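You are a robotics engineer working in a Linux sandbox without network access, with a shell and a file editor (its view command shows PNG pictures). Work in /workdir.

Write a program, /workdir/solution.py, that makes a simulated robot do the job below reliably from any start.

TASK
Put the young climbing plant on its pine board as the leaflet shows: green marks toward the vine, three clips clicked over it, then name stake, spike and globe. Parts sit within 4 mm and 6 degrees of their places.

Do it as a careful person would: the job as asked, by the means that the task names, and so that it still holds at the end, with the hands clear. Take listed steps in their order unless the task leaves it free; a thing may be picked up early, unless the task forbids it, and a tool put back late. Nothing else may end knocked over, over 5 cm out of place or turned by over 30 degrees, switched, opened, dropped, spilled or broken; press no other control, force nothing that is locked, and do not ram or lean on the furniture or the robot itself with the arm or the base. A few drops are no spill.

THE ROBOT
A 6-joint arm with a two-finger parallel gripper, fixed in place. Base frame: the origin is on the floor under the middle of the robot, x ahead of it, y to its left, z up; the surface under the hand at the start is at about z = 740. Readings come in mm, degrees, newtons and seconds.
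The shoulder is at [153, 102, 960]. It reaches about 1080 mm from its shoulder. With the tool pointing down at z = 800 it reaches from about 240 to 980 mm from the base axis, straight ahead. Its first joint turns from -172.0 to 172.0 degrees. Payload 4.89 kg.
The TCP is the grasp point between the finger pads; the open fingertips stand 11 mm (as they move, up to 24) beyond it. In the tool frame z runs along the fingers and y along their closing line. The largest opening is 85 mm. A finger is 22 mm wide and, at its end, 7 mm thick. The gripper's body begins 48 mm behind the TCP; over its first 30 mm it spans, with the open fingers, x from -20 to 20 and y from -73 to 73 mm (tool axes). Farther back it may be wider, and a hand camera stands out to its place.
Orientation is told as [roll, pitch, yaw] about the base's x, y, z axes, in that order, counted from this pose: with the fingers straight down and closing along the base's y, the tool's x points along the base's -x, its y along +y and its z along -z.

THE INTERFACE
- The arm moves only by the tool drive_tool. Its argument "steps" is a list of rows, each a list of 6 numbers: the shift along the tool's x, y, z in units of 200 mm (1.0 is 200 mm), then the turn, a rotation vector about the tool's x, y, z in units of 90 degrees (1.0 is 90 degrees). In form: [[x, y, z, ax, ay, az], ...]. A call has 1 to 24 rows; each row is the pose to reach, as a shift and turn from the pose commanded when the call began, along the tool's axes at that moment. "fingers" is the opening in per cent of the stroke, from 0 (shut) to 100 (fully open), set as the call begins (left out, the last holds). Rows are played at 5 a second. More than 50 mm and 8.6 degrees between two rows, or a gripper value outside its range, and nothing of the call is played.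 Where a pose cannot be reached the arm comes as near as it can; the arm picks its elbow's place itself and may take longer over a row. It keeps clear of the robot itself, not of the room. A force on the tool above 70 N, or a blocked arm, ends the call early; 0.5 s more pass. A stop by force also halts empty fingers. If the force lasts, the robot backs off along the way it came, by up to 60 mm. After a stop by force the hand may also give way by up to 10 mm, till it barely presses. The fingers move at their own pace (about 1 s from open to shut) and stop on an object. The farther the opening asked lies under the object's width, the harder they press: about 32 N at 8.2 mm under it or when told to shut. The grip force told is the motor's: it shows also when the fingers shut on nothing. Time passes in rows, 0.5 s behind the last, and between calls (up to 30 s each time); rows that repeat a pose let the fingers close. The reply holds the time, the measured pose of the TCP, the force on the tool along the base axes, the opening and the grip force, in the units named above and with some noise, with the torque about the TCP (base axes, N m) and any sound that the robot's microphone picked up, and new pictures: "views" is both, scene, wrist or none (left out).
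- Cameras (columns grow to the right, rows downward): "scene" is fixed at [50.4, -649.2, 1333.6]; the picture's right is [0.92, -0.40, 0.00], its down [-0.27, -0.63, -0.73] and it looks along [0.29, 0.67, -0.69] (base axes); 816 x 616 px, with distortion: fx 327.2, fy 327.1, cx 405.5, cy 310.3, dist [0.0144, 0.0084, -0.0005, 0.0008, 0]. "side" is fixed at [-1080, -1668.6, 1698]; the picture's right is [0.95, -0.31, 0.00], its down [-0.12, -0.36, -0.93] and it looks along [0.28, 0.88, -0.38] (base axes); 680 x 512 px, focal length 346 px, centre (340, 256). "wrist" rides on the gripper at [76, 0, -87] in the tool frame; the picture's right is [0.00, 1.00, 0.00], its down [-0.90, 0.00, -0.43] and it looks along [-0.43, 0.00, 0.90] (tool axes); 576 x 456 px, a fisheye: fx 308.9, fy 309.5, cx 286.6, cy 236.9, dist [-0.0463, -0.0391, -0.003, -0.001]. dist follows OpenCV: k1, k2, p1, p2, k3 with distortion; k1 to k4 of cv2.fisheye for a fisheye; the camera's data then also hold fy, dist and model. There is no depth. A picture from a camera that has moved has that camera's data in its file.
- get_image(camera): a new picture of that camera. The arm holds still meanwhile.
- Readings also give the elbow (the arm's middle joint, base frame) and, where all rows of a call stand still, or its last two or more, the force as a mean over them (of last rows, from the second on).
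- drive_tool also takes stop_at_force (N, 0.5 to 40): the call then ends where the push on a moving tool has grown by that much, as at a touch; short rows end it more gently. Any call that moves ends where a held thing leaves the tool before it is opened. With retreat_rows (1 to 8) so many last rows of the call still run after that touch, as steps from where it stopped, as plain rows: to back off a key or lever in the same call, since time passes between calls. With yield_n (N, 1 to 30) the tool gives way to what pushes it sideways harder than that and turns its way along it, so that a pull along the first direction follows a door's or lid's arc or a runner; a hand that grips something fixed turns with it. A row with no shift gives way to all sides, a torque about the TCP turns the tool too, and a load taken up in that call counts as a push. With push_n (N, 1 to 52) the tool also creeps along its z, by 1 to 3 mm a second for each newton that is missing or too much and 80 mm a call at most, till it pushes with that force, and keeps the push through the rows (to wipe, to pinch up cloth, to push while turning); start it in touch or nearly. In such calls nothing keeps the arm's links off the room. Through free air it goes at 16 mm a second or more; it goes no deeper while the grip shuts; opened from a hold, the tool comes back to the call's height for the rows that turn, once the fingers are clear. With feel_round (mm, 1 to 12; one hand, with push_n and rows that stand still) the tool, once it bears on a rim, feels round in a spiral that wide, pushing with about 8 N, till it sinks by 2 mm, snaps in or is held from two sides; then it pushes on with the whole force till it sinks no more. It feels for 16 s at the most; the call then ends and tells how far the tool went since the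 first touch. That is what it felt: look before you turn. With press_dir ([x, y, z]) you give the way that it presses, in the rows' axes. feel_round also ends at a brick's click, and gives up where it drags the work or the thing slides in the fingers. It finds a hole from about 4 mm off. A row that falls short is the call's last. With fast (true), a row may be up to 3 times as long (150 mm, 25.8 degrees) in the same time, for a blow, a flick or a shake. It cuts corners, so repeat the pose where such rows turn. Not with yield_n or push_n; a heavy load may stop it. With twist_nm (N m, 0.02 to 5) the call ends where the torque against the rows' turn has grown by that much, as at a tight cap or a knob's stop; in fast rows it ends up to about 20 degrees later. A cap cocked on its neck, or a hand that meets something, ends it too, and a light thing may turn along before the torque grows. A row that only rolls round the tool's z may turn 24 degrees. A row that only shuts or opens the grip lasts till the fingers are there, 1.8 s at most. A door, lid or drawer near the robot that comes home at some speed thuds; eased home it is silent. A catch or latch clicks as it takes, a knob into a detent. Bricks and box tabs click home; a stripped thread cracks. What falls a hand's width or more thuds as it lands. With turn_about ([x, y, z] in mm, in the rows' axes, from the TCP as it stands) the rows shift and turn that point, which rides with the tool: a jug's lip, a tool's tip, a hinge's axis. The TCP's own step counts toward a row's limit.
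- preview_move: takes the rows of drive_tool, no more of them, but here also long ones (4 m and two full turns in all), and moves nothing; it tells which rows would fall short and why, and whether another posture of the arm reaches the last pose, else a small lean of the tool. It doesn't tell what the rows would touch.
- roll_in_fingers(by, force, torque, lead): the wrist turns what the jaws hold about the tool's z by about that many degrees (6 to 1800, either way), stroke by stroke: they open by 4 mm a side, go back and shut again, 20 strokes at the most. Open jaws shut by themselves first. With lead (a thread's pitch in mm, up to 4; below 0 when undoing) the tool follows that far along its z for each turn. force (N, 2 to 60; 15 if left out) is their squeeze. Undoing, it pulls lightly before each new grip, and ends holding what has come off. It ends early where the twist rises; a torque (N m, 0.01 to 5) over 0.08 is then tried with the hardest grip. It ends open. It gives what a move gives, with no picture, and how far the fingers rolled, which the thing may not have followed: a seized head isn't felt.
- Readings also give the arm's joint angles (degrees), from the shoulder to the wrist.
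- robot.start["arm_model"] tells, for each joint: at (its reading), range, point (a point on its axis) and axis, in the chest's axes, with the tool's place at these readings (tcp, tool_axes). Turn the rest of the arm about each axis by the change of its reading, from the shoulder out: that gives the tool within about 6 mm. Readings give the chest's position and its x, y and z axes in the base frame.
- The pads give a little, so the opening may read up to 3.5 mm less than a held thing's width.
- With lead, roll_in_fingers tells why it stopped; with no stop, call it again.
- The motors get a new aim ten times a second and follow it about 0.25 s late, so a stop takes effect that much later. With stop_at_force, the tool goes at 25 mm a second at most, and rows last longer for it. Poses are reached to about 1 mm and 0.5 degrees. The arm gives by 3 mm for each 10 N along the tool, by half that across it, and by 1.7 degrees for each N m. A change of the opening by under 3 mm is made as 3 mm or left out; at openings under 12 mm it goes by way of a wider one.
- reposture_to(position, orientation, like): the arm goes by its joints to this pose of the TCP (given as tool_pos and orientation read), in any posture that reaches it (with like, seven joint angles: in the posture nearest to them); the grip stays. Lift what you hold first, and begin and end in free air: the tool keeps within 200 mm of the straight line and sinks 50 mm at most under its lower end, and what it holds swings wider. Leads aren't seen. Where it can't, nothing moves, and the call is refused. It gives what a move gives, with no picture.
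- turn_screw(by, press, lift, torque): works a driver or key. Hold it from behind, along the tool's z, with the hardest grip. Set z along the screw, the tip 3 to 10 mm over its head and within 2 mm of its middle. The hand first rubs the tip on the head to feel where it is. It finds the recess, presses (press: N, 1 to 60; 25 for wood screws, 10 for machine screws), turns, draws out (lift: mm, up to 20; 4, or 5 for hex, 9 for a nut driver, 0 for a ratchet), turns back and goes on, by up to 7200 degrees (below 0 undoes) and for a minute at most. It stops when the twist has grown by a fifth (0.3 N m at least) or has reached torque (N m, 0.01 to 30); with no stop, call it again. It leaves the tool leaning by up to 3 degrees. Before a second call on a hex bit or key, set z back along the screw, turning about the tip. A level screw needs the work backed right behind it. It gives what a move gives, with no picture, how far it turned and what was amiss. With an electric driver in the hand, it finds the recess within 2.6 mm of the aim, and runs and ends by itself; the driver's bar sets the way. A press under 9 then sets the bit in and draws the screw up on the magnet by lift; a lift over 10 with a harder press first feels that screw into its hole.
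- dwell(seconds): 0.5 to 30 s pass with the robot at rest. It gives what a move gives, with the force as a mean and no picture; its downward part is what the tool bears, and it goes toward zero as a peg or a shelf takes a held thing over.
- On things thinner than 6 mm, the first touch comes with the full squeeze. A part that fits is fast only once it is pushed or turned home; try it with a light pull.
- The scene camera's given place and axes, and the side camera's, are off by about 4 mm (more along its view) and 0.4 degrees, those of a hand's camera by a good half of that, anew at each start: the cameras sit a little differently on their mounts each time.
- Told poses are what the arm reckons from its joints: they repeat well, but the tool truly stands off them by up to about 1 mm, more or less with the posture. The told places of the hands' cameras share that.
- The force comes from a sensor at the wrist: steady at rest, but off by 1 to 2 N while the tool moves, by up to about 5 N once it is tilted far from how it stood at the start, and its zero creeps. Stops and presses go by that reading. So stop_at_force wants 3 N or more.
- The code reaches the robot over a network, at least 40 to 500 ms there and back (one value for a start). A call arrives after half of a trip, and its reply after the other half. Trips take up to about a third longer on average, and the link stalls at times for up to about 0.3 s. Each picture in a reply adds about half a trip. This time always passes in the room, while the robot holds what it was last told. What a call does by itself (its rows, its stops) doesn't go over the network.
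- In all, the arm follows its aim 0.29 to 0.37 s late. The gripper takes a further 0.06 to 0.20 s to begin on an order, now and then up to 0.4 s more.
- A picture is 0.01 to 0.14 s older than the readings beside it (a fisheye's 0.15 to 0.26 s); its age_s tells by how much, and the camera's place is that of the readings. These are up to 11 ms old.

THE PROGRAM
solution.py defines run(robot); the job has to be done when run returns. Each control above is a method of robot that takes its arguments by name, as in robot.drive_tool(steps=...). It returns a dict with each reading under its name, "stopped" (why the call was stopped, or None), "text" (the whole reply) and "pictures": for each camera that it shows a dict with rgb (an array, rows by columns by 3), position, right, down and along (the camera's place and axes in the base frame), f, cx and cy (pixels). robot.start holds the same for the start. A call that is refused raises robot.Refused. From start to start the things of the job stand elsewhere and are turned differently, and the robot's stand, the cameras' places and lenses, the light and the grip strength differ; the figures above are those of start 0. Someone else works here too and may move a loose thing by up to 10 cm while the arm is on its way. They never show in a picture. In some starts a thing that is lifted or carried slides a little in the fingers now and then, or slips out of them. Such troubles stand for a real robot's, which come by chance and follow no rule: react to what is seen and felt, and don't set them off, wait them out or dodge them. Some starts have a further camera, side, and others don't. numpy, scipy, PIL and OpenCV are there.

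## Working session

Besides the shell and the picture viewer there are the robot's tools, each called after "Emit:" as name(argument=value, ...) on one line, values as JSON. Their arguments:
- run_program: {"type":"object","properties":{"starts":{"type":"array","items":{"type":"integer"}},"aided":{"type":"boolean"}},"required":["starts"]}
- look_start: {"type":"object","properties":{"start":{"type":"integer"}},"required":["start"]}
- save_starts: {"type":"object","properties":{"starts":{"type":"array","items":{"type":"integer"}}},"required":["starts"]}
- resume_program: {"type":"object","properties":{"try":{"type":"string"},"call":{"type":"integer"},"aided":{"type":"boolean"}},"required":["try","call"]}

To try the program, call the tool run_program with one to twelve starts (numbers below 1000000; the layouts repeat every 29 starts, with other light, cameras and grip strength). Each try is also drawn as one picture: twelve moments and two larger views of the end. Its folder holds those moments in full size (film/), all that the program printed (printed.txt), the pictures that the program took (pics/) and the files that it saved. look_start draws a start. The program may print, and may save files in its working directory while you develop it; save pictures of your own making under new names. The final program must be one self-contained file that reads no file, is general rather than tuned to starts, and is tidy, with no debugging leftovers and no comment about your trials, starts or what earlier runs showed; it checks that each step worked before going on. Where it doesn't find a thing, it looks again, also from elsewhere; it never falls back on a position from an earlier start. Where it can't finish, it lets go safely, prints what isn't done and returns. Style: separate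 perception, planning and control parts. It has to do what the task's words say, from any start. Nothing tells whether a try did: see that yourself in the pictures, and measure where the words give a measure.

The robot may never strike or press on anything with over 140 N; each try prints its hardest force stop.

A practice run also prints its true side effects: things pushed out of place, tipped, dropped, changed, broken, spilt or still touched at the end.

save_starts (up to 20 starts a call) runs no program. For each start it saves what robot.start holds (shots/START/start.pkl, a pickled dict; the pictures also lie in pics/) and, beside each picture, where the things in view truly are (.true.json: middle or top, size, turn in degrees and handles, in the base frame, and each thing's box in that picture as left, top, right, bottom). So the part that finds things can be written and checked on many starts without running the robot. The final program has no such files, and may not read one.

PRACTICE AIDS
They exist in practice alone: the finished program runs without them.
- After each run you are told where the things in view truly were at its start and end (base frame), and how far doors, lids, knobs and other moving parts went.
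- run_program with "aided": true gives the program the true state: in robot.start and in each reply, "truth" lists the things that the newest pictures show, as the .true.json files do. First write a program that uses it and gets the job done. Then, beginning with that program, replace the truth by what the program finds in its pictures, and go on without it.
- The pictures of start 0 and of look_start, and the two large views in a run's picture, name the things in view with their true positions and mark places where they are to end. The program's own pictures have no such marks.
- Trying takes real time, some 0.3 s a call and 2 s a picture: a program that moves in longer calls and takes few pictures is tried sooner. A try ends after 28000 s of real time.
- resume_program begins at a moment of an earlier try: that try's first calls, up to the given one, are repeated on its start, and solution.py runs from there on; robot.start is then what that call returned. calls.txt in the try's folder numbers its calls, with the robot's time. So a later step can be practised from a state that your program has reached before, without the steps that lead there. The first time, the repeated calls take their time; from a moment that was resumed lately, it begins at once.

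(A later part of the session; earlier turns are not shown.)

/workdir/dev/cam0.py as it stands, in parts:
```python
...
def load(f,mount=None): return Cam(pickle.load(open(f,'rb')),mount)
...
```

```bash
cd /workdir; cat src/70_handling* src/90_job*
```

```text
# ======================================================================================
# Control: looking, picking and placing
# ======================================================================================

# Views for a close look: distance, heading and lean. The heading counts from a part's own where it has a front.
CLOSE_VIEWS = {"pot": [(220, 30, 0), (200, -50, 20)], "board": [(260, 0, 0)], "plant": [(250, 35, 25)],
               "clip": [(190, 0, -10)], "stake": [(190, -40, 20), (190, 40, 20)],
               "spike": [(210, 40, 10)], "globe": [(220, 40, 10)]}
CALIBRATION_VIEWS = [(260, 0, -20), (200, 70, 10), (165, 40, 35), (200, -70, 10), (175, -20, 35)]
NUDGES = [(0, 0), (1, 0), (-1, 0), (0, 1.2), (0, -1.2), (2, 0), (-2, 0)]


class Handler:
    """Moves the hand about, keeps the scene up to date from its camera, and picks and places parts."""

    def __init__(self, robot):
        self.arm = Arm(robot)
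        self.planner = Planner(Kinematics(robot.start))
        self.scene = Scene()
        self.lens = Lens()

    @property
    def world(self):
        """The planner, up to date with the scene."""
        self.planner.learn(self.scene)
        return self.planner

    def travel(self, goal, opening=None):
        """Goes to a pose round the obstacles. False where there is no way."""
        narrowing = opening is not None and opening < self.arm.opening - 1
        if narrowing:
            self.arm.grip(opening)
        rows = self.world.path(self.arm.aim, goal, max(self.arm.opening, opening or 0))
        if rows is None:
            return False
        options = {} if opening is None or narrowing else {"fingers": opening / 0.85}
        if not self.arm.play(rows + [goal], **options):
            raise Trouble("the arm was held up")
        return True

    def look(self, target=None):
        """A picture from here, in which the held part is refitted and the other parts are checked."""
        view = View(self.arm.picture(), self.lens, self.arm.pose, self.arm.opening)
        if self.scene.held:
            self.scene.weigh(view)
        if self.scene.mat is not None:
            self.scene.follow(view, target)
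        return view

    def look_at(self, point, distance, yaw, lean, target=None):
        """A picture of a point from the best free viewpoint near the wished one; None where there is none."""
        opening = None if self.scene.held else 85
        poses = viewpoints(self.world, point, distance, yaw, lean, opening or self.arm.opening)
        poses = (pose for pose in poses if target is None or self.scene.in_sight(target, pose(CAMERA_PLACE), point))
        for pose in itertools.islice(poses, 4):
            if self.travel(pose, opening):
                return self.look(target)
        return None

    def survey(self, swing=0.0):
        """Pictures of the whole mat from above."""
        mat = self.scene.mat
        sides = sorted((-300, -100, 100, 300), reverse=bool(mat.local(self.arm.aim.p)[1] > 0))
        views = [self.look_at(mat((130, side, 0)), 530, mat.yaw + swing, 0) for side in sides]
        return [view for view in views if view]

    def search(self, names):
        """Finds parts anywhere on the bench, looking again from other directions for those that stay hidden."""
        for swing in (0, -40, 40):
            views = self.survey(swing)
            names = [name for name in names if not (views and self.scene.find(name, views))]
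            if not names:
                return
        raise Trouble("could not find " + ", ".join(names))

    def locate(self, name, wishes=None):
        """Close pictures that agree on where a part is; follows it where it has been moved."""
        scene, views = self.scene, []
        wishes = wishes or CLOSE_VIEWS[kind_of(name)]
        for _ in range(len(wishes) + 4):
            if name not in scene.poses:
                self.search([name])
            pose = scene.poses[name]
            point = pose({"pot": (0, 0, SOIL), "plant": (15, 0, 70)}.get(name, SHAPES[kind_of(name)].centre))
            front = {"plant": pose.yaw, "stake": pose.yaw}.get(name, bearing(point)) if pose.tilt < 30 else bearing(point)
            distance, yaw, lean = wishes[len(views)]
            view = self.look_at(point, distance, front + yaw, lean, name)
            if view is None:
                wishes = wishes[:len(views)] + wishes[len(views) + 1:]
            elif scene.track(name, views + [view]):
                views.append(view)
            elif scene.find(name, [view], point):
                views = []
            else:
                views = []
                self.search([name])
            if len(views) == len(wishes):
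                break
        if not views:
            raise Trouble(f"could not get a clear look at the {name}")
        return views

    def options(self, name, grasps):
        ignore = PARTS if name in self.scene.potted else ()
        return pick_options(self.world, name, self.scene.poses[name], grasps, ignore)

    def pick(self, name, views, options):
        """Grasps and lifts a part. False, with the hand clear and empty, where it wasn't there as expected."""
        scene, arm = self.scene, self.arm
        for stance, grasp, _ in options[:4]:
            planned = scene.poses[name]
            if self.travel(planned @ stance @ grasp.standoff, grasp.spread):
                break
        else:
            raise Trouble(f"found no way to the {name}")
        if not scene.track(name, views + [self.look(name)], 3.0) or planned.gap_to(scene.poses[name])[0] > 6:
            return False
        part, standoff = scene.poses[name] @ stance, arm.aim
        tool = part @ grasp.pose
        if self.world.supposing(**{name: None}).room(tool, grasp.spread, ["floor", *scene.potted, "pot"]) < 0:
            return False
        arm.settle(tool.toward(part @ grasp.standoff, 0.35))
        arm.line(tool, 5, stop_at_force=5)
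        if arm.pose.gap_to(tool)[0] > 3 or not -grasp.give < arm.grip(grasp.shut) - grasp.width < 2.5:
            arm.grip(grasp.spread)
            arm.line(standoff, 12)
            return False
        arm.held_width = arm.opening
        scene.lifted(name, grasp.pose.inverse())
        if not arm.line(lift_of(self.world, arm.aim, upward_of(name, part), arm.opening), 10):
            raise Trouble(f"the {name} did not come up")
        self.look()
        return True

    def take(self, name):
        """Picks a part up in a grasp that can seat it, first shifting it or its neighbour where need be."""
        for _ in range(7):
            views = self.locate(name)
            options = self.options(name, GRASPS[kind_of(name)])
            if best_room(options) < ROOMY and self.make_room(name, best_room(options), views):
                continue
            if not options:
                raise Trouble(f"the {name} cannot be grasped where it is")
            if self.pick(name, views, options):
                return
        raise Trouble(f"could not pick up the {name}")

    def make_room(self, name, room, views=None):
        """Tries to move a hemmed-in part, or else its neighbour, into the open. False where that would not help."""
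        scene = self.scene
        other = name not in scene.potted and part_to_shift(self.world, name, scene.loose, room)
        if other:
            views = views if views and other == name else self.locate(other)
            options = shifting_options(self.world, other, scene.poses[other])
            upright = other in ROUND and scene.poses[other].tilt < 30
            if options and self.pick(other, views, options):
                self.stow() if upright else self.lay_down()
        return bool(other)

    def stow(self):
        """Stands the held part in its holder."""
        scene, name = self.scene, self.scene.held
        for seat in holder_seats(self.world.supposing(), name, scene.hold):
            if self.travel(self.tool_for(seat @ STOWING.outside[0])):
                return self.insert(STOWING, lambda view: seat, (-8, 12), potted=False)
        raise Trouble(f"found no way to the holder of the {name}")

    def lay_down(self):
        """Lays the held part on a free spot of the mat."""
        scene, arm, name = self.scene, self.arm, self.scene.held
        for spot in itertools.islice(free_spots(self.world, scene.poses["pot"], name, scene.hold), 6):
            if self.travel(self.tool_for(spot.shifted(50 * Z))):
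                self.look()
                if self.world.supposing().room(self.tool_for(spot), 56, ["floor"]) > 6:
                    arm.settle(self.tool_for(spot.shifted(12 * Z)))
                    arm.line(self.tool_for(spot), 4, stop_at_force=4)
                    arm.release(arm.opening + 14)
                    scene.released(spot)
                    arm.line(arm.aim.shifted(50 * Z), 12)
                    return
        raise Trouble(f"found no place to put down the {name}")

    def tool_for(self, part):
        """The tool pose that brings the held part to a pose."""
        return part @ self.scene.hold.inverse()

    def insert(self, entry, sight, depths=(-3, 3.5), potted=True):
        """From the first pose of an entry, leads the held part to its seat and lets go of it there.

        `sight` gives the seat's pose from a fresh picture; `depths` are the heights over the seat that count as home.
        """
        scene, arm = self.scene, self.arm
        seat = sight(self.look())
        for pose in entry.outside[1:]:
            arm.settle(self.tool_for(seat @ pose))
        for nudge in NUDGES:
            seat = sight(self.look())
            hover = self.tool_for(seat @ entry.outside[-1]).shifted(seat.R @ (*nudge, 0))
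            arm.settle(hover)
            passed = [hover]
            for pose in entry.inside:
                if not arm.line(self.tool_for(seat @ pose).shifted(seat.R @ (*nudge, 0)), 4, stop_at_force=entry.push):
                    break
                passed.append(arm.aim)
            part = arm.pose @ scene.hold
            if self.is_home(seat, part, depths, sight):
                arm.release(entry.release)
                scene.released(part, potted)
                arm.line(entry.way_out(arm.aim, seat), 12)
                return
            for pose in passed[::-1]:
                arm.line(pose, 6)
        raise Trouble(f"the {scene.held} does not go in")

    def is_home(self, seat, part, depths, sight):
        if self.scene.held not in CLIPS:
            return depths[0] < seat.local(part.p)[2] < depths[1]
        seat = sight(self.look())
        x, y, z = seat.local((self.arm.pose @ self.scene.hold).p)
        return x > -5.5 and abs(y) < 2 and abs(z) < 3


# ======================================================================================
# The job
# ======================================================================================

class Job(Handler):
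    """The steps of the leaflet, each checked before the next."""

    def __init__(self, robot):
        super().__init__(robot)
        self.done = []

    def find_bench(self):
        """Rises above everything, finds the mat and the parts, and calibrates the camera on the pot."""
        arm, scene, views = self.arm, self.scene, []
        arm.line(Pose((*arm.aim.p[:2], max(1200, arm.aim.p[2])), arm.aim.R), 30, fingers=100)
        first = float(np.clip(bearing(arm.aim.p), -35, 55))
        for yaw in [first] + sorted((-40, 10, 60), key=lambda yaw: abs(yaw - first))[1:]:
            if self.travel(Pose(500 * heading(yaw) + 1260 * Z, tool_axes(yaw))):
                views.append(self.look())
                mat, score = find_mat(views)
                if score > 0.7:
                    break
        if not views or score < 0.35:
            raise Trouble("could not find the mat")
        self.lens.cast = colour_cast(views, mat)
        scene.mat = mat
        views = self.survey()
        self.lens.centre_on_pads(views)
        scene.fit_mat(views, 12.0)
        self.lens.cast = colour_cast(views, scene.mat)
        missing = [name for name in PARTS if not scene.find(name, views)]
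        if set(missing) & set(UNSEEN_FLOORS):
            self.search([name for name in missing if name in UNSEEN_FLOORS])
        close = self.locate("pot", CALIBRATION_VIEWS)
        self.lens.centre_on_pads(views + close)
        steady = [view for view in views if scene.shows("pot", view) > 0.3]
        for slack in (4.0, 2.0):
            scene.place("pot", scene.fit_resting("pot", steady + close, scene.poses["pot"], slack, calibrate=True).pose)
        scene.fit_mat(views + close, 4.0)
        for name in [name for name in scene.poses if name != "pot"]:
            scene.track(name, sorted(views, key=lambda view: scene.shows(name, view)))

    def turn_pot(self):
        """Turns the pot by its rim till the arm can reach every step of the job."""
        arm, scene = self.arm, self.scene
        for _ in range(5):
            pot = scene.poses["pot"]
            goal = best_pot_pose(self.world, pot)
            shift, turn = pot.gap_to(goal)
            if shift < 8 and turn < 3.5:
                return
            stroke = rim_stroke(self.world, pot, goal)
            if stroke is None or not self.travel(stroke[0].backed(55), RIM_SPREAD):
                raise Trouble("found no way to turn the pot")
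            if scene.track("pot", [self.look("pot")]) and pot.gap_to(scene.poses["pot"])[0] < 4:
                arm.line(stroke[0], 6, stop_at_force=5)
                if 2 < arm.grip(0) < 9:
                    held = arm.pose.inverse() @ pot
                    arm.play(stroke[1:] + stroke[-1:])
                    scene.place("pot", arm.pose @ held)
                arm.grip(RIM_SPREAD)
                arm.line(arm.aim.backed(55), 15)
            self.locate("pot")
        raise Trouble("the pot would not turn")

    def clear_round_pot(self):
        """Moves those parts into the open that would be hard to take once board and plant stand in the pot."""
        poses = self.scene.poses
        for name in CLIPS + ROUND:
            for _ in range(3):
                if name not in poses or flat(poses[name].p - poses["pot"].p) > 260:
                    break
                room = best_room(pick_options(once_planted(self.world, poses["pot"]), name, poses[name], GRASPS[kind_of(name)]))
                if room >= ROOMY or not self.make_room(name, room):
                    break

    def sight_seat(self, name, view):
        """The seat of a part, from a fresh fit of what it goes into."""
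        scene = self.scene
        anchors = ["board"] if name in CLIPS else ["pot", "spike"] if name == "globe" else ["pot"]
        for anchor in anchors:
            if not scene.track(anchor, [view], 3.0) and anchor != "spike":
                raise Moved(f"the {anchor} is not where it was")
        return seat_of(name, scene.poses)

    def seat(self, name):
        """Takes a part, puts it in its place and looks whether it sits there."""
        scene, entry = self.scene, ENTRIES[kind_of(name)]
        for _ in range(3):
            if scene.held != name:
                self.take(name)
            if not self.travel(self.tool_for(seat_of(name, scene.poses) @ entry.outside[0])):
                raise Trouble(f"found no way to bring the {name} to the pot")
            self.insert(entry, functools.partial(self.sight_seat, name), (-3, 17) if name == "spike" else (-3, 3.5))
            if self.sits(name):
                return
        raise Trouble(f"the {name} does not sit right")

    def sits(self, name):
        """Whether a part that has just been let go is within its tolerance."""
        scene, view = self.scene, self.look(name)
        seat = seat_of(name, scene.poses)
        if name == "spike":
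            scene.place(name, seat)
        scene.track("board" if name in CLIPS else "pot", [view], 3.0)
        if not scene.track(name, [view], 4.0):
            scene.forget(name)
            return False
        shift, turn = misfit(name, scene.poses)
        return shift < (6.0 if name in CLIPS else 3.8) and turn < (10 if name in CLIPS else 4.8)

    def easiest_clip(self, name):
        """Gives the name of the next clip to the loose one that is easiest to take."""
        def ease(other):
            rooms = [[room for _, _, room in self.options(other, grasps)] for grasps in (GRASPS["clip"], SHIFTING_GRASPS["clip"][:6])]
            return 2 * min(max(rooms[0], default=0), 10) + min(max(rooms[1], default=0), 10)

        loose = [other for other in CLIPS if other in self.scene.poses and other not in self.scene.potted]
        if name in loose:
            self.scene.swap(name, max(loose, key=ease))

    def click(self, name):
        """Squeezes a seated clip and the board together till the clip snaps home."""
        arm, scene, pinch = self.arm, self.scene, PINCHES[name]
        for _ in range(3):
            if not self.travel(seat_of(name, scene.poses) @ pinch.standoff, pinch.spread):
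                raise Trouble(f"found no way to squeeze {name}")
            standoff, view = arm.aim, self.look()
            self.sight_seat(name, view)
            scene.track(name, [view], 3.0)
            tool = pinch_pose(name, scene.poses)
            arm.settle(tool.backed(30))
            arm.line(tool, 5, stop_at_force=5)
            heard = len(arm.sounds)
            for squeeze in (3.5, 7, 10.5, 14) if arm.pose.gap_to(tool)[0] < 3 else ():
                arm.grip(pinch.width - squeeze)
                if any("snap" in sound for sound in arm.sounds[heard:]):
                    break
            arm.grip(pinch.spread)
            arm.line(standoff, 12)
            if any("snap" in sound for sound in arm.sounds[heard:]):
                scene.place(name, seat_of(name, scene.poses))
                return
        raise Trouble(f"{name} did not click")

    def fit_clip(self, name):
        if name not in self.scene.potted:
            if self.scene.held != name:
                self.easiest_clip(name)
            self.seat(name)
        self.click(name)

    def attempt(self, label, step, *names):
        """Runs a step; after trouble, gets clear and runs it again."""
        for remaining in (3, 2, 1, 0):
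            try:
                step(*names)
                self.done.append(label)
                return
            except Trouble as trouble:
                print(f"{label}: {trouble}")
                if not remaining:
                    raise
                self.recover(trouble)

    def recover(self, trouble):
        if isinstance(trouble, Dropped):
            self.scene.released(None)
            self.arm.grip(self.arm.opening + 10)

    def work(self):
        self.attempt("look", self.find_bench)
        self.attempt("pot", self.turn_pot)
        self.attempt("clearing", self.clear_round_pot)
        for name in PARTS[1:]:
            self.attempt(name, self.fit_clip if name in CLIPS else self.seat, name)

    def withdraw(self):
        """Takes the hand up and away from the plant."""
        yaw = bearing(self.arm.aim.p)
        for turn in (0, -25, 25):
            if self.travel(Pose(480 * heading(yaw + turn) + 1260 * Z, tool_axes(yaw + turn))):
                return


def run(robot):
    job = Job(robot)
    try:
        job.work()
    except Trouble:
        print("Not done:", ", ".join(name for name in PARTS[1:] if name not in job.done))
    job.withdraw()
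```

```bash
cd /workdir; cat dev/mk.sh dev/mklog.py dev/log.py dev/lg.sh; cat dev/vt.py
```

```text
#!/bin/bash
# mk.sh [experiment]: dev/lib.py and solution.py from src/
cd /workdir; cat $(ls src/[0-8]*.py) dev/devlib.py > dev/lib.py
if [ -n "$1" ]; then cat dev/lib.py dev/$1.py > solution.py; else cat src/*.py > solution.py; fi
# mklog.py [run folder, step]: solution.py with logging, optionally set to resume at a step
import sys,pickle,base64,glob
s=''.join(open(f).read() for f in sorted(glob.glob('/workdir/src/*.py')))
open('/workdir/dev/full.py','w').write(s)
s+=open('/workdir/dev/log.py').read()
if len(sys.argv)>1:
    m=pickle.load(open(f'/workdir/runs/{sys.argv[1]}/meta.pkl','rb')); k=sys.argv[2]
    st=m[int(k)]['state'] if k.isdigit() else m['step '+k]; print('resume at call',st['calls'])
    s+=f'STATE={base64.b64encode(pickle.dumps(st))!r}\n'
open('/workdir/solution.py','w').write(s)

# ---------------------------------------------------------------- development logging
import pickle, sys, time, base64, traceback
np.set_printoptions(precision=1, suppress=True, linewidth=200)
class D: calls=0; truth=None; meta={}; job=None; t=0; fmax=0
KEY={'pot':('nursery',(0,0,62.5)),'board':('pine',(0,0,200)),'plant':('climbing',(8,0,169)),'stake':('name',(0,0,44)),'spike':('spike',(0,0,39)),'globe':('globe',(0,0,48)),'clip':('clip',(0,0,0))}
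def err(name,pose):
    k,c=KEY[kind_of(name)]; c=pose(c); T=[t for t in D.truth or [] if k in t['name']]
    if not T: return f'at{c.round(0)}'
    t=min(T,key=lambda t:np.linalg.norm(c-t['centre'])); e=c-t['centre']; kind=kind_of(name)
    yaw=wrap(pose.yaw-90-t['yaw']); tl=pose.tilt
    if kind=='board' and pose.tilt>45: yaw=wrap(bearing(pose.R[:,2])-90-t['yaw'])
    if kind in('board','clip'): tl=90-tl
    return f'e{e} y{(yaw+90)%180-90 if kind not in ROUND else 0:.1f} t{tl:.0f}/{t["tilt"]}'
def where(n=4,skip=2):
    f=sys._getframe(skip); out=[]
    while f:
        if f.f_code.co_name not in('w','<genexpr>','attempt','work','run','_run','play','picture','look','<module>') and 'solution' in f.f_code.co_filename: out.append(f.f_code.co_name)
        f=f.f_back
    return '<'.join(out[:n])
def L(*a): print(f'[{D.calls} {D.t:.0f}s]',*a,flush=True)
class Spy:
    def __init__(s,r): s.r=r; s.start=r.start; s.Refused=r.Refused
    def __getattr__(s,name):
        def w(**k):
            r=getattr(s.r,name)(**k); D.calls+=1; D.t=r.get('time_s',D.t)
            if name=='get_image':
                D.truth=r.get('truth'); j=D.job; rep={**j.arm.reply,**r}
                D.meta[D.calls]=dict(tool_pos=rep['tool_pos'],orientation=rep['orientation'],grip=rep['grip_width'],truth=D.truth,where=where(),state=state(j))
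                pickle.dump(D.meta,open('meta.pkl','wb'))
            else:
                heard=[l for l in r['text'].splitlines() if l.startswith('heard')]; F=np.array(r['force'])
                if r['stopped'] or heard or 'stop_at_force' in k or ('fingers' in k and len(k.get('steps',()))==4) or np.linalg.norm(F-D.f0)>3.5:
                    L(' move',where(3),'F',F,'w',r['grip_width'],'g',r['grasp_force'],'p',r['tool_pos'],(r['stopped'] or '')[:70],*heard)
                D.f0=F
            return r
        return w
D.f0=np.zeros(3)
def pk(P): return None if P is None else (P.p,P.R)
def up(x): return None if x is None else Pose(*x)
def state(j):
    s=j.scene; return dict(mat=pk(s.mat),poses={k:pk(v) for k,v in s.poses.items()},potted=list(s.potted),held=s.held,hold=pk(s.hold),mount=pk(j.lens.mount),cast=j.lens.cast,done=list(j.done),hub=j.planner.kin.hub,aim=pk(j.arm.aim),hw=j.arm.held_width,calls=D.calls)
def spy(cls,name,report):
    old=getattr(cls,name)
    def w(s,*a,**k):
        r=old(s,*a,**k); report(s,r,*a,**k); return r
    setattr(cls,name,w)
_fit=fit_shape
def fit_shape(*a,**k):
    r=_fit(*a,**k); D.best=max(getattr(D,'best',(0,0)),(round(r.shares[-1],2),int(r.counts[-1]))); return r
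def last():
    b=getattr(D,'best',0); D.best=(0,0); return f'{b[0]}/{b[1]}' if b else ''
spy(Scene,'track',lambda s,r,name,*a,**k:L('track',name,'ok' if r else 'NO',last(),err(name,s.poses[name]),where(2,3)))
spy(Scene,'find',lambda s,r,name,*a,**k:L('find',name,'ok' if r else 'NO',last(),err(name,s.poses[name]) if r else '',where(2,3)))
def _weighed(s,r,v):
    d=D.hold.inverse()@s.hold; L('weigh',s.held,'ok' if r else 'NO',last(),err(s.held,v.tool@s.hold),'d',np.r_[d.p,vec_of(d.R)],where(2,3))
spy(Scene,'weigh',_weighed)
spy(Scene,'lifted',lambda s,r,n,h:setattr(D,'hold',h))
spy(Job,'sits',lambda s,r,name,*a:L('SITS',name,r,np.array(misfit(name,s.scene.poses)) if name in s.scene.poses else ''))
spy(Job,'find_bench',lambda s,r:L('mount',s.lens.mount.p,vec_of(s.lens.mount.R).round(2).tolist(),'mat',s.scene.mat.p,round(s.scene.mat.yaw,1)))
_pick=Handler.pick
def pick(s,name,views,options):
    st,g,r=options[0]; G=GRASPS[kind_of(name)]; L('PICK',name,G.index(g) if g in G else f's{SHIFTING_GRASPS[kind_of(name)].index(g)}',f'tilt {st.tilt:.0f} room {r:.0f}'); r=_pick(s,name,views,options); r or L('PICK FAILED'); return r
Handler.pick=pick
_attempt=Job.attempt
def attempt(s,label,*a):
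    if label in s.done: return
    D.meta['step '+label]=state(s); L('=====',label,f'cpu {time.process_time():.0f}'); _attempt(s,label,*a)
Job.attempt=attempt
_init=Job.__init__
def init(s,robot):
    st=STATE and pickle.loads(base64.b64decode(STATE))
    if st: robot.start={**robot.start,'chest position':st['hub'],'arm_model':{'point':[np.zeros(3)]}}
    _init(s,robot); D.job=s
    if st:
        c=s.scene; c.mat=up(st['mat']); c.poses={k:up(v) for k,v in st['poses'].items()}; c.potted=st['potted']; c.held=st['held']; c.hold=D.hold=up(st['hold'])
        s.lens.mount=up(st['mount']); s.lens.cast=st['cast']; s.done=st['done']; s.arm.aim=up(st['aim']); s.arm.held_width=st['hw']; D.calls=st['calls']
Job.__init__=init
_run=run
def run(robot):
    try: _run(Spy(robot))
    except Exception: traceback.print_exc(file=sys.stdout)
    pickle.dump(D.meta,open('meta.pkl','wb')); L('END',f'cpu {time.process_time():.0f}')
STATE=None
#!/bin/bash
# lg.sh RUN [from to]: the log without the routine lines
python3 - "$@" <<'P'
import sys,glob,re
for d in sorted(glob.glob(f'/workdir/runs/{sys.argv[1]}*')):
    print('##',d.split('/')[-1]); lo,hi=(int(sys.argv[2]),int(sys.argv[3])) if len(sys.argv)>3 else (None,None)
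    for l in open(d+'/printed.txt'):
        l=l.rstrip(); m=re.match(r'\[(\d+) ',l)
        if lo is not None:
            if m: k=int(m.group(1))
            if lo<=k<=hi: print(l[:150])
            continue
        e=re.search(r'e\[([^\]]*)\] y(-?[\d.]+)',l); big=e and (max(abs(float(x)) for x in e.group(1).split())>(3.2 if 'plant' not in l else 5) or abs(float(e.group(2)))>3)
        odd=' move ' in l and (('heard' in l and 'snap' not in l) or ('stopped' in l and 'insert' not in l))
        if not m or big or odd or re.search(r' NO |FAILED|SITS.*False|END|PICK .* s\d',l): print(l[:150])
P
import sys,glob,json,time; sys.path.insert(0,'/workdir/dev')
from lib import *
np.set_printoptions(precision=2,suppress=True,linewidth=170)
def loadv(f,lens):
    d=pickle.load(open(f,'rb'))
    tool=Pose(d['tool_pos'],Rotation.from_euler('xyz',d['orientation'],degrees=True).as_matrix()@TOOL_DOWN)
    v=View(d,lens,tool,d['grip']); v.truth=d.get('truth'); v.raw=d['rgb']; v.name=f.split('/')[-1]; return v
def start_truth(n): return true_poses(json.load(open(f'/workdir/shots/{n}/pics/000_scene.true.json'))['things'])
def setcast(lens,views,M):
    P=M(box_points((-140,-400,0),(140,400,0.01),20))[None]; t=[]
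    for v in views:
        px=v.project(P); ok=v.read(v.open_area,px)>0.9; t.append(np.log(v.read(v.rgb,px)[ok]+14))
    t=np.vstack(t); lens.cast=np.median(t-t.mean(1,keepdims=True),axis=0)
def draw(v,shape,pose,screens=(),size=300,pad=15):
    m=Matches(v,shape,pose,list(screens),2)
    if not m.count: return np.zeros((size,size,3),np.uint8)
    lo,hi=m.pixels.min(0),m.pixels.max(0); c=(lo+hi)/2; s=size/(max(hi-lo)+2*pad)
    A=np.array([[s,0,size/2-s*c[0]],[0,s,size/2-s*c[1]]]); im=cv2.warpAffine(np.ascontiguousarray(v.raw[:,:,::-1]),A,(size,size),flags=cv2.INTER_CUBIC)
    ok=((np.abs(m.offsets)<1.2)*m.merits).max(1)>0.15
    for p,o,cr in zip(m.pixels,ok,m.creases): cv2.circle(im,tuple(np.round((p@A[:,:2].T+A[:,2])*16).astype(int)),16,((0,255,255) if cr else (255,255,0)) if o else (0,0,255),-1,cv2.LINE_AA,4)
    cv2.putText(im,f'{v.name[:-4]} {m.share():.2f}',(2,12),0,0.42,(255,0,255),1); return im
def sheet(ims,cols,out='/workdir/v/a.png'):
    while len(ims)%cols: ims.append(np.zeros_like(ims[0]))
    cv2.imwrite(out,np.vstack([np.hstack(ims[i:i+cols]) for i in range(0,len(ims),cols)]))
def delta(A,B): D=A.inverse()@B; return np.r_[D.p,vec_of(D.R)]
def resid(views,shape,pose,screens=()):
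    R={}
    for v in views:
        m=Matches(v,shape,pose,list(screens),3)
        if not m.count: continue
        g,t=m.pull(np.zeros(m.count),1.0); sc=np.linalg.norm(pose(m.points)-v.pose.p,axis=1)/309
        for k in set(m.materials):
            r=(m.materials==k)&(t>0.5)&~m.creases; R.setdefault(k,[]).extend((g*sc)[r])
    return {str(k):(round(float(np.median(v)),2),round(float(np.std(v)),2)) for k,v in R.items() if len(v)}
def run_lens(n):
    x,c=pickle.load(open('/workdir/dev/mounts.pkl','rb'))[n]; l=Lens(); l.mount=Pose(x[:3],rot_vec(x[3:])); l.cast=c; return l
def why(pl,pose,opening,ignore=()):
    q=pl.kin.joints(pose)
    if q is None:
        k=copy.copy(pl.kin); k.LOW=np.full(6,-999); k.HIGH=np.full(6,999); q=k.joints(pose); return f'kin {None if q is None else q.round(0)}'
    o=copy.copy(pl); out={}
    o.things={'x':Blob([(9e3,0,0)],1)}; out['base']=o.room(pose,opening,ignore); o.mat=None; o.floor=749.01; out['self']=o.room(pose,opening,ignore); o.mat=pl.mat; o.floor=pl.floor
    for n,t in pl.things.items():
        o.things={n:t}; r=o.room(pose,opening,ignore)
        if r<out['base']-1e-6: out[n]=r
    return ' '.join(f'{k}:{v:.0f}' for k,v in out.items() if v<15)
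def up(x): return None if x is None else Pose(*x)
class Run:
    def __init__(s,name):
        s.dir=glob.glob(f'/workdir/runs/{name}*')[0]; s.meta=pickle.load(open(s.dir+'/meta.pkl','rb')); s.n=int(s.dir.split('start')[-1]); s.keys=[k for k in s.meta if isinstance(k,int)]
        s.lens=Lens(); st=s.meta[s.keys[-1]]['state']; s.lens.mount=up(st['mount']); s.lens.cast=st['cast']; s.first=s.keys[0]
        have=sorted(int(f.split('/')[-1].split('_')[0]) for f in glob.glob(s.dir+'/pics/*_wrist.png')); s.file=dict(zip(s.keys,have[-len(s.keys):]))
    def view(s,k):
        m=s.meta[k]; f=f'{s.dir}/pics/{s.file[k]:03d}_wrist'; d=json.load(open(f+'.json')); d['rgb']=cv2.imread(f+'.png')[:,:,::-1].copy()
        tool=Pose(m['tool_pos'],Rotation.from_euler('xyz',m['orientation'],degrees=True).as_matrix()@TOOL_DOWN)
        v=View(d,s.lens,tool,m['grip']); v.truth=m['truth']; v.raw=d['rgb']; v.name=f'{k}.pkl'; v.where=m['where']; return v
    def scene(s,k):
        st=s.meta[k]['state'] if isinstance(k,int) else s.meta['step '+k]; c=Scene(); c.mat=up(st['mat']); c.poses={k:up(v) for k,v in st['poses'].items()}; c.potted=list(st['potted']); c.held=st['held']; c.hold=up(st['hold']); return c
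    def after(s,k): return s.scene(min(x for x in s.keys if x>k))
KEY={'pot':('nursery',(0,0,62.5)),'board':('pine',(0,0,200)),'plant':('climbing',(8,0,169)),'stake':('name',(0,0,44)),'spike':('spike',(0,0,39)),'globe':('globe',(0,0,48)),'clip':('clip',(0,0,0))}
def terr(name,pose,truth):
    k,c=KEY[kind_of(name)]; c=pose(c); T=[t for t in truth or [] if k in t['name']]
    if not T: return None
    t=min(T,key=lambda t:np.linalg.norm(c-t['centre'])); return c-t['centre']
def overlay(v,things,scale=1.5):
    im=cv2.resize(np.ascontiguousarray(v.raw[:,:,::-1]),None,fx=scale,fy=scale,interpolation=cv2.INTER_CUBIC)
    for i,(shape,pose) in enumerate(things):
        m=Matches(v,shape,pose,[t for j,t in enumerate(things) if j!=i],2)
        if not m.count: continue
        ok=((np.abs(m.offsets)<1.2)*m.merits).max(1)>0.15
        for p,o in zip(m.pixels,ok): cv2.circle(im,tuple(np.round(((p+.5)*scale-.5)*16).astype(int)),18,(255,255,0) if o else (0,0,255),-1,cv2.LINE_AA,4)
    cv2.putText(im,v.name[:-4],(2,14),0,0.5,(255,0,255),1); return im
```

```bash
cd /workdir; cat dev/fake.py dev/devlib.py dev/jumps.py; ls runs | tail; ls runs/033_start14 | head -20; python3 -c "
import pickle
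s=pickle.load(open('shots/0/start.pkl','rb'))
print(s.keys()); print(s['arm_model']); print({k:v for k,v in s['pictures']['wrist'].items() if k!='rgb'}); print(s['text'])"
```

```text
# dry run with true poses instead of pictures: python3 dev/fake.py START...
import sys,pickle,os,json,time; sys.path[:0]=['/workdir','/workdir/dev']
import numpy as np, solution as S, lib
from scipy.spatial.transform import Rotation
V='-v' in sys.argv
class Fake:
    class Refused(Exception): pass
    def __init__(s,n):
        s.start=pickle.load(open(f'/workdir/shots/{n}/start.pkl','rb')); s.r=dict(s.start,stopped=None); s.r['pictures']={'wrist':{}}
        W=lib.true_poses(json.load(open(f'/workdir/shots/{n}/pics/000_scene.true.json'))['things']); W={k:S.Pose(v.p,v.R) for k,v in W.items()}
        s.mat=W.pop('mat'); s.W={('clip '+str(int(k[4])+1) if k.startswith('clip') else k):v for k,v in W.items()}
        s.P=S.Pose(s.r['tool_pos'],Rotation.from_euler('xyz',s.r['orientation'],degrees=True).as_matrix()@S.TOOL_DOWN); s.K=S.Kinematics(s.start); s.calls=s.pics=0; s.low=[]
    def drive_tool(s,steps,fingers=None,**k):
        last=s.P; s.calls+=1; f=sys._getframe(2); names=[]
        while f: names.append(f.f_code.co_name); f=f.f_back
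        for r in steps:
            P=s.P.nudged(np.array(r)*([200]*3+[90]*3)); g=last.gap_to(P); assert g[0]<=50 and g[1]<=8.6,g; last=P
            if s.K.joints(P) is None: s.low.append('REACH '+'/'.join(names[:3]))
        text=''; sc=s.job.scene
        if 'insert' in names and k.get('stop_at_force') and sc.held not in S.CLIPS:
            fl=sys._getframe(3).f_locals; z=fl['seat'].local((P@sc.hold).p)[2]
            if z<0: P=P.shifted(-z*S.Z)
        s.P=P; s.r=dict(s.r,tool_pos=P.p.round(1).tolist(),orientation=Rotation.from_matrix(P.R@S.TOOL_DOWN).as_euler('xyz',degrees=True).round(1).tolist(),time_s=round(s.r['time_s']+0.2*len(steps)+0.8,1))
        if fingers is not None:
            w=fingers*.85; fl=sys._getframe(3).f_locals
            if names[1]=='pick' and w<fl['grasp'].width: w=fl['grasp'].width
            if names[1]=='turn_pot': w=max(w,4.8)
            if names[1]=='click' and w<50: text='heard: snap'
            s.r['grip_width']=w
        s.r['text']=text
        return s.r
    def get_image(s,camera): s.pics+=1; return dict(s.r,text='')
class View:
    def __init__(s,pic,lens,tool,opening): s.tool=tool
def dry(n):
    f=Fake(n); S.View=View; S.find_mat=lambda v:(f.mat,1); S.colour_cast=S.Lens.centre_on_pads=lambda *a:0; C=S.Scene
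    C.fit_mat=C.follow=lambda *a:None; C.weigh=C.track=lambda *a:True; C.shows=lambda *a:1
    def find(s,name,views,near=None):
        if name in f.W: s.place(name,f.W[name])
        return name in f.W
    C.find=find; C.fit_resting=lambda s,name,v,g,*a,**k:S.Sighting(g,[1],[99])
    ev=[]
    class J(S.Job):
        def travel(s,*a):
            r=super().travel(*a)
            if not r: ev.append('NOWAY '+sys._getframe(1).f_code.co_name); s.noway=a; V and pickle.dump((s.arm.aim,a,s.world,s.arm.opening),open('/workdir/v/noway.pkl','wb'))
            return r
        def pick(s,name,views,options):
            st,g,r=options[0]; G=S.GRASPS[S.kind_of(name)]; ev.append(f'{name[:2]}{name[5:]}:{G.index(g) if g in G else "s%d"%S.SHIFTING_GRASPS[S.kind_of(name)].index(g)}{"b" if st.tilt>1 else ""}/{r:.0f}'); return super().pick(name,views,options)
        def look_at(s,*a):
            v=super().look_at(*a)
            if v is None: ev.append(f'NOVIEW {a[4:]}')
            return v
    j=f.job=J(f); t=time.process_time()
    try: j.work()
    except S.Trouble as e: print('FAILED',e)
    j.withdraw()
    print(n,f'{f.calls}c {f.pics}p {f.r["time_s"]:.0f}s cpu {time.process_time()-t:.0f}',' '.join(e for e in ev if not e.startswith('aside cl')),set(f.low) or '',flush=True)
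for n in sys.argv[1:]:
    if n!='-v': dry(int(n))

import pickle, time
def snap(a,name,cam='wrist'):
    r=a.robot.get_image(camera=cam)
    d=dict(r['pictures'][cam]); d['tool_pos']=a.reply['tool_pos']; d['orientation']=a.reply['orientation']; d['truth']=r.get('truth'); d['grip']=a.reply['grip_width']
    pickle.dump(d,open(f'{name}.pkl','wb')); return r
def show(a,tag=''):
    l=a.reply
    extra=[x for x in l['text'].split('\n') if x.split(':')[0] not in ('time_s','tool_pos','orientation','force','mean force','moment','grip_width','grasp_force','joint angles','elbow','chest position','chest axes',"joints allow a turn about the tool's z of") and not x.startswith('stopped')]
    print(tag,'t',l['time_s'],'p',l['tool_pos'],'o',l['orientation'],'F',a.force.round(1).tolist(),'w',l['grip_width'],l['grasp_force'],(l['stopped'] or '')[:50],extra)
def tr(a,*names,cam='scene'):
    r=a.robot.get_image(camera=cam); print('   truth',[(t['name'].split()[-1],t['centre'],t['yaw'],t['tilt']) for n in names for t in r['truth'] if n in t['name'] and not(n=='clip' and t['centre'][2]<800)]); return r
def boxpts(lo,hi,s):
    g=np.stack(np.meshgrid(*[np.linspace(a,b,max(2,int((b-a)/s)+2)) for a,b in zip(lo,hi)]),-1).reshape(-1,3); return g
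CAM_P=np.array([76.,0,-87.]); CAM_A=unit([-0.43,0,0.903])
def look(target,dist,yaw,lean,roll=0):
    R=tool_axes(yaw,lean,roll); return Pose(np.array(target,float)-dist*(R@CAM_A)-R@CAM_P,R)
def travel(a,pl,goal,opening=None,**kw):
    w=a.opening if opening is None else max(opening,a.opening)
    P=pl.path(a.aim,goal,w)
    if P is None: raise Trouble('no path')
    if opening is not None: kw['fingers']=opening/85*100
    ok=a.play(P+[goal],**kw)
    if not ok: show(a,'SHORT')
    return ok
def start0_world(pl):
    pl.floor=749
    T=pl.things
    T['pot']=Blob(boxpts((515,-346,760),(647,-214,865),22),14)
    T['plant']=Blob(boxpts((555,-150,760),(605,90,1078),22),14)
    T['board']=Blob(boxpts((425,-262,760),(437,130,768),15),12)
    T['stake']=Blob(boxpts((430,-645,760),(440,-610,835),15),14)
    T['globe']=Blob([(529,-553,821),(529,-553,780)],26)
    T['spike']=Blob([(668,-480,815),(668,-480,790),(668,-480,770)],20)
    T['holders']=Blob([(580,-460,768),(580,-540,768)],25)
    ff=heading(-14); ll=heading(76); up=unit(ff*193+Z*265)
    T['leaflet']=Blob([np.array([905.,-414,873])+ll*u+up*v for u in np.linspace(-210,210,15) for v in np.linspace(-165,165,12)],25)
    T['wall']=Blob(boxpts((1050,-1000,760),(1051,500,1800),80),60)
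def settle(a,goal,n=2):
    for _ in range(n):
        err=goal.p-a.pose.p; rot=goal.R@a.pose.R.T
        if np.linalg.norm(err)<0.6 and a.pose.gap_to(goal)[1]<0.4: break
        a.line(Pose(a.aim.p+err,rot@a.aim.R),step=5,rest=1)
def truth(a,*names,cam='scene'):
    r=tr(a,*names,cam=cam); return [[t for t in r['truth'] if n in t['name']] for n in names]
def grasp_at(point,depth,yaw,lean,roll=0):
    R=tool_axes(yaw,lean,roll); return Pose(np.array(point,float)-depth*R[:,2],R)
def back(P,d): return P.shifted(-d*P.R[:,2])
def world0(pl):
    start0_world(pl); T=pl.things
    T['pot']=BLOBS['pot'].placed(Pose.upright(581,-280,749)); T['plant']=BLOBS['plant'].placed(Pose.upright(571,-30.4,749,-1))
def tipgrasp(point,over,w,yaw,lean,roll=0): return grasp_at(point,Hand.tip_at(w)-over,yaw,lean,roll)
def true_poses(things):
    """name -> Pose (clips as clip0..), for things resting in their usual way"""
    out={}; k=0
    for t in things:
        n=t['name']; c=np.array(t['centre'],float); f=t['yaw']+90
        if 'nursery' in n: out['pot']=Pose.upright(c[0],c[1],749,f)
        elif 'pine' in n:
            if c[2]<800: out['board']=Pose(c,np.column_stack([-Z,heading(t['yaw']+180),heading(t['yaw']+90)]))@Pose((0,0,-200))
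        elif 'climbing' in n: out['plant']=Pose.upright(*(c-8*heading(f))[:2],c[2]-169,f)
        elif 'name' in n: out['stake']=Pose.upright(c[0],c[1],c[2]-44,f)
        elif 'spike' in n: out['spike']=Pose.upright(c[0],c[1],c[2]-39) if t['tilt']<30 else Pose(c,rot_z(t['yaw']+90)@rot_y(82))@Pose((0,0,-39))
        elif 'globe' in n: out['globe']=Pose.upright(c[0],c[1],c[2]-48)
        elif 'clip' in n: out[f'clip{k}']=Pose(c,rot_z(f)@rot_y(90-t['tilt'])); k+=1
    if 'board' in out:
        b=out['board']; y=bearing(b.R[:,2])-90; out['mat']=Pose.upright(*b((0,0,200))[:2],749,y)@Pose((109,-210,0))
    return out
import sys,glob,pickle,numpy as np
for d in sorted(x for a in sys.argv[1:] for x in glob.glob(f'/workdir/runs/{a}*')):
    meta=pickle.load(open(d+'/meta.pkl','rb')); last={}; print('##',d.split('/')[-1]); clips=[]; held_since={}
    for k in [k for k in meta if isinstance(k,int)]:
        m=meta[k]; held=m['state']['held']
        for t in m['truth'] or []:
            n=t['name']; c=np.array(t['centre'])
            if 'mailer' in n or 'pack' in n: continue
            if 'clip' in n:
                if np.linalg.norm(c-m['tool_pos'])<45 or c[2]>900 or any(np.linalg.norm(c-x)<4 for x in clips): continue
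                clips.append(c)
                if k>12: print(k,'clip at',c,t['tilt'],m['where'])
                continue
            if n in last and np.linalg.norm(c-last[n][1])>4 and not any(held_since.get(w,-1)>=last[n][0] for w in n.split()+['plant']*('climbing' in n)) and not (held and held in n):
                print(last[n][0],'->',k,n,last[n][1],'->',c,t['tilt'],m['where'])
            last[n]=(k,c)
        if held: held_since[held]=k
029_start18
029_start21
029_start28
029_start5
029_start9
030_start0
031_start0
032_start0
033_start14
033_start21
calls.txt
film
film.png
meta.pkl
pics
printed.txt
solution.py
dict_keys(['stopped', 'text', 'time_s', 'tool_pos', 'orientation', 'force', 'moment', 'grip_width', 'grasp_force', 'joint angles', 'elbow', 'chest position', 'chest axes', 'pictures', 'arm_model'])
{'at': [-42.45, 9.52, 0.0, 87.94, 97.45, 90.0, -42.46], 'range': [[-170.0, 170.0], [-95.0, 112.0], [0.0, 0.0], [2.0, 164.0], [-66.0, 273.0], [-170.0, 170.0], [-175.0, 175.0]], 'point': [[60.0, 0.0, 0.0], [153.2, 101.8, 0.0], [153.2, 101.8, 0.0], [116.6, -42.3, 419.1], [403.4, -304.7, 368.2], [489.1, -211.0, 368.2], [562.9, -278.4, 268.2]], 'axis': [[0.0, 0.0, 1.0], [0.675, 0.7378, 0.0], [0.0, 0.0, 0.0], [0.675, 0.7378, 0.0], [-0.675, -0.7378, 0.0], [-0.7378, 0.675, 0.0003], [-0.0002, 0.0002, -1.0]], 'slides': [False, False, False, False, False, False, False], 'tcp': [562.8, -278.4, 126.1], 'tool_axes': [[-1.0, -0.0002, 0.0002], [-0.0002, 1.0, 0.0002], [-0.0002, 0.0002, -1.0]]}
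{'position': array([ 487. , -277.8, 1172.6]), 'right': array([-8.e-04,  1.e+00, -9.e-04]), 'down': array([0.9028, 0.0011, 0.4302]), 'along': array([ 4.302e-01, -5.000e-04, -9.028e-01]), 'f': 308.9, 'cx': 286.6, 'cy': 236.9, 'fy': 309.5, 'dist': array([-0.0463, -0.0391, -0.003 , -0.001 ]), 'model': 'fisheye', 'age_s': 0.21}
time_s: 0.0
tool_pos: [563.0, -278.1, 1086.0]
orientation: [0.0, 0.0, 0.0]
force: [0.0, 0.0, 0.0]
moment: [0.0, 0.0, 0.0]
grip_width: 85.1
grasp_force: 0.1
joint angles: [-42.5, 9.5, 0.0, 87.9, 97.5, 90.0, -42.5]
elbow: [117.0, -41.9, 1379.0]
chest position: [-0.0, 0.2, 960.0]
chest axes: [[1.0, 0.0004, 0.0], [-0.0004, 1.0, 0.0], [0.0, 0.0, 1.0]]
```

```bash
cd /workdir; grep -h " find " runs/03[13]*/printed.txt | cut -c1-120 | head -60; grep -h -o "stopped[^\"]\{0,160\}" runs/0*/calls.txt runs/0*/printed.txt | sed 's/[0-9.]\+/N/g' | cut -c1-140 | sort | uniq -c | sort -rn | head -20; head -5 runs/033_start14/calls.txt | cut -c1-250
```

```text
[11 20s] find pot ok 0.97/116 e[-0.  -0.1  1.4] y-0.1 t0/0 find_bench
[11 20s] find board ok 0.95/179 e[ 0.4 -0.1  0.4] y-0.4 t0/0 find_bench
[11 20s] find plant ok 0.76/72 e[ 0.1 -0.   0.7] y-0.9 t0/0 find_bench
[11 20s] find clip 1 ok 0.87/63 e[ 0.   0.3 -0.1] y0.4 t90/90 find_bench
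[11 20s] find clip 2 ok 0.77/37 e[ 0.1 -0.2 -0.8] y0.2 t90/90 find_bench
[11 20s] find clip 3 ok 0.84/65 e[ 0.3 -0.3 -2. ] y0.4 t71/112 find_bench
[11 20s] find stake ok 1.0/19 e[-0.6  0.5  0.1] y-0.9 t2/3 find_bench
[11 20s] find spike ok 1.0/48 e[-0.4 -0.6 -0.2] y0.0 t0/0 find_bench
[11 20s] find globe ok 0.92/36 e[-0.2  0.1 -0.5] y0.0 t0/0 find_bench
[64 153s] find pot NO 0/0  follow<pick
[397 785s] find stake ok 0.89/24 e[ 119.7  -22.4 -118.2] y-64.4 t88/4 locate<take
[404 813s] find stake ok 0.64/11 e[ 304.3  -61.8 -125.6] y-73.1 t103/4 locate<take
[409 828s] find pot NO 0/0  follow<look_at
[11 18s] find pot ok 0.97/221 e[-0.5 -1.  -0.3] y0.6 t0/0 find_bench
[11 18s] find board ok 0.96/246 e[-0.6 -1.2 -1. ] y0.1 t-0/0 find_bench
[11 18s] find plant ok 0.95/160 e[-1.1 -0.7 -0.3] y-0.4 t0/0 find_bench
[11 18s] find clip 1 ok 0.78/60 e[-1.  -1.2 -0.8] y-0.4 t90/90 find_bench
[11 18s] find clip 2 ok 0.83/46 e[-0.8 -1.  -1.3] y-0.1 t90/90 find_bench
[11 18s] find clip 3 ok 0.76/44 e[-0.7 -1.4 -0.1] y0.1 t90/90 find_bench
[11 18s] find stake ok 0.78/12 e[-1.1 -0.3 -0.1] y-1.2 t3/3 find_bench
[11 18s] find spike ok 0.25/6 e[ 2.  -1.9 -2.9] y0.0 t87/89 find_bench
[11 18s] find globe ok 0.9/41 e[-0.3 -0.9 -0.7] y0.0 t0/0 find_bench
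[107 233s] find pot NO 0/0  follow<pick
[275 556s] find stake ok 0.43/62 e[-115.8 -176.7  -55.3] y27.1 t87/5 follow<pick
[320 642s] find stake NO 0.99/11  locate<take
[328 656s] find stake ok 0/0 e[-0.2 -2.3 -0.4] y1.3 t6/6 search<locate
[11 18s] find pot ok 0.97/221 e[-0.5  0.6 -0.2] y0.0 t0/0 find_bench
[11 18s] find board ok 1.0/48 e[-0.5  1.1 -0.6] y-0.2 t0/0 find_bench
[11 18s] find plant ok 1.0/13 e[-0.7  0.1 -0.1] y-0.5 t0/0 find_bench
[11 18s] find clip 1 ok 0.96/44 e[-1.1  0.5 -1.2] y-0.7 t90/90 find_bench
[11 18s] find clip 2 ok 0.84/63 e[ 2.1 -0.5 -7.4] y1.3 t88/90 find_bench
[11 18s] find clip 3 ok 0.87/68 e[-0.6  0.1 -0.4] y-0.8 t90/90 find_bench
[11 18s] find stake ok 0.98/42 e[-1.5  0.  -1.2] y-1.2 t2/3 find_bench
[11 18s] find spike ok 0.9/53 e[-0.7  0.  -0.9] y0.0 t0/0 find_bench
[11 18s] find globe ok 0.96/55 e[-1.5  0.8 -0.6] y0.0 t0/0 find_bench
[111 256s] find pot NO 0/0  follow<pick
[392 797s] find pot ok 0.71/57 e[11.7 -5.  -9.3] y29.9 t3/0 follow<pick
     41 stopped in row N: the force on the tool changed by as much as was aske
      6 stopped in row N: the force on the tool changed by as much as was asked; the commanded pose now lies on the row's line, as far along as the 
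      5 stopped in row N: the force on the tool changed b []
      4 stopped in row N: the force on the tool changed by as much as was ask
      2 stopped in row N: the force on the tool changed by []
      1 stopped', 'text', 'time_s', 'tool_pos', 'orientation', 'force', 'mean force', 'moment', 'grip_width', 'grasp_force', 'joint angles', 'elbow'
      1 stopped in row N: the force on the tool passed its ['stops so far: N, the hardest at N N']
1 1.6 s drive_tool
2 3.6 s drive_tool
3 3.8 s get_image
4 10.8 s drive_tool
5 11.0 s get_image
```

```bash
cd /workdir; grep -h -E "track (pot|board)" runs/033_start21/printed.txt | cut -c1-110 | head -70
```

```text
[13 34s] track pot ok 0.97/287 e[-0.4  0.3  0.2] y-0.1 t0/0 locate<find_bench
[15 38s] track pot ok 0.98/308 e[-0.5  0.2 -0.1] y-0.1 t0/0 locate<find_bench
[17 41s] track pot ok 0.92/293 e[-0.5  0.1  0. ] y-0.1 t0/0 locate<find_bench
[19 46s] track pot ok 0.99/307 e[-0.3  0.2 -0.1] y-0.1 t0/0 locate<find_bench
[21 51s] track pot ok 0.89/282 e[-0.3  0.2 -0. ] y-0.1 t0/0 locate<find_bench
[21 51s] track board ok 1.0/49 e[-0.   0.1 -1. ] y-0.3 t-0/0 find_bench
[24 63s] track pot ok 0.97/236 e[-0.4 -0.1  0.3] y-0.2 t0/0 turn_pot
[31 78s] track pot ok 0.98/314 e[-0.1  0.4  0.4] y0.2 t0/0 locate<turn_pot
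[33 83s] track pot ok 0.98/298 e[-0.   0.4  0.3] y0.2 t0/0 locate<turn_pot
[81 198s] track board ok 0.97/235 e[-0.5 -0.1 -1. ] y-0.3 t-0/0 locate<take
[85 208s] track board ok 0.96/162 e[-0.4 -0.4 -0.7] y-0.2 t0/0 pick<pick
[94 226s] track pot ok 0.99/111 e[0.6 0.8 0.5] y0.1 t0/0 sight_seat<insert
[98 231s] track pot ok 0.98/145 e[0.4 0.5 0.6] y-0.1 t0/0 sight_seat<insert
[106 246s] track pot ok 0.9/262 e[0.3 0.5 0.3] y0.2 t0/0 sits<seat
[106 246s] track board ok 0.86/122 e[-0.4 -0.1 -1.2] y0.6 t90/90 sits<seat
[111 256s] track pot NO 1.0/5 e[0.3 0.5 0.3] y0.2 t0/0 follow<pick
[120 274s] track pot ok 0.96/116 e[0.2 0.6 0.3] y0.3 t0/0 sight_seat<insert
[123 278s] track pot ok 0.96/194 e[0.2 0.3 0.3] y0.2 t0/0 sight_seat<insert
[131 292s] track pot ok 0.9/200 e[-0.1  0.2  0.3] y0.3 t0/0 sits<seat
[147 331s] track board ok 0.86/36 e[ 0.2 -0.7 -0.9] y-0.1 t89/89 sight_seat<insert
[151 336s] track board ok 0.85/32 e[ 0.6 -0.2 -0.9] y-0.3 t89/89 sight_seat<insert
[163 352s] track board ok 0.86/29 e[ 0.   0.1 -0.8] y0.1 t88/89 sight_seat<is_home
[166 357s] track board ok 0.86/65 e[ 0.4  0.7 -0.7] y0.3 t89/89 sits<seat
[169 368s] track board ok 0.79/81 e[-0.1 -0.6 -0.7] y0.0 t89/89 sight_seat<click
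[193 427s] track board ok 0.79/59 e[ 0.1 -0.  -1. ] y1.0 t89/90 sight_seat<insert
[197 431s] track board ok 0.85/57 e[-0.1  0.  -0.8] y2.1 t90/90 sight_seat<insert
[209 448s] track board ok 0.83/52 e[ 0.   1.  -1.1] y0.1 t89/89 sight_seat<is_home
[212 452s] track board ok 0.74/92 e[-0.3  0.5 -0.9] y2.0 t90/90 sits<seat
[215 464s] track board ok 0.89/137 e[ 0.8 -0.9 -1.1] y0.1 t90/90 sight_seat<click
[261 572s] track board ok 0.81/72 e[ 0.5  0.7 -1.1] y0.5 t89/90 sight_seat<insert
[265 576s] track board ok 0.76/74 e[ 0.4 -0.3 -1.2] y-0.4 t90/90 sight_seat<insert
[277 593s] track board ok 0.79/76 e[ 0.   0.9 -1.5] y0.8 t89/89 sight_seat<is_home
[280 597s] track board ok 0.76/108 e[-0.   1.1 -1.6] y0.7 t90/90 sits<seat
[283 607s] track board ok 0.9/136 e[-0.6 -0.5 -1.6] y-0.2 t90/90 sight_seat<click
[308 655s] track pot ok 0.86/145 e[0.4 1.3 0.3] y0.3 t0/0 sight_seat<insert
[315 663s] track pot ok 0.87/176 e[0.  0.8 0.2] y0.4 t0/0 sight_seat<insert
[324 678s] track pot ok 0.81/93 e[0.6 1.  0.4] y0.4 t0/0 sits<seat
[338 703s] track pot ok 0.77/136 e[-0.4  0.2  0.4] y0.7 t0/0 sight_seat<insert
[345 712s] track pot ok 0.83/142 e[-0.5  0.2  0.3] y0.5 t0/0 sight_seat<insert
[353 724s] track pot ok 0.74/99 e[-0.6  0.6  0.2] y1.6 t0/0 sits<seat
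[367 750s] track pot ok 0.81/98 e[-0.2  0.3  0.4] y1.0 t0/0 sight_seat<insert
[374 759s] track pot ok 0.95/54 e[0.  0.6 0.3] y0.2 t0/0 sight_seat<insert
[381 771s] track pot ok 0.87/55 e[-0.4  0.7  0.3] y-13.9 t0/0 sits<seat
[392 797s] track pot NO 0.47/113 e[-0.4  0.7  0.3] y-13.9 t0/0 follow<pick
```

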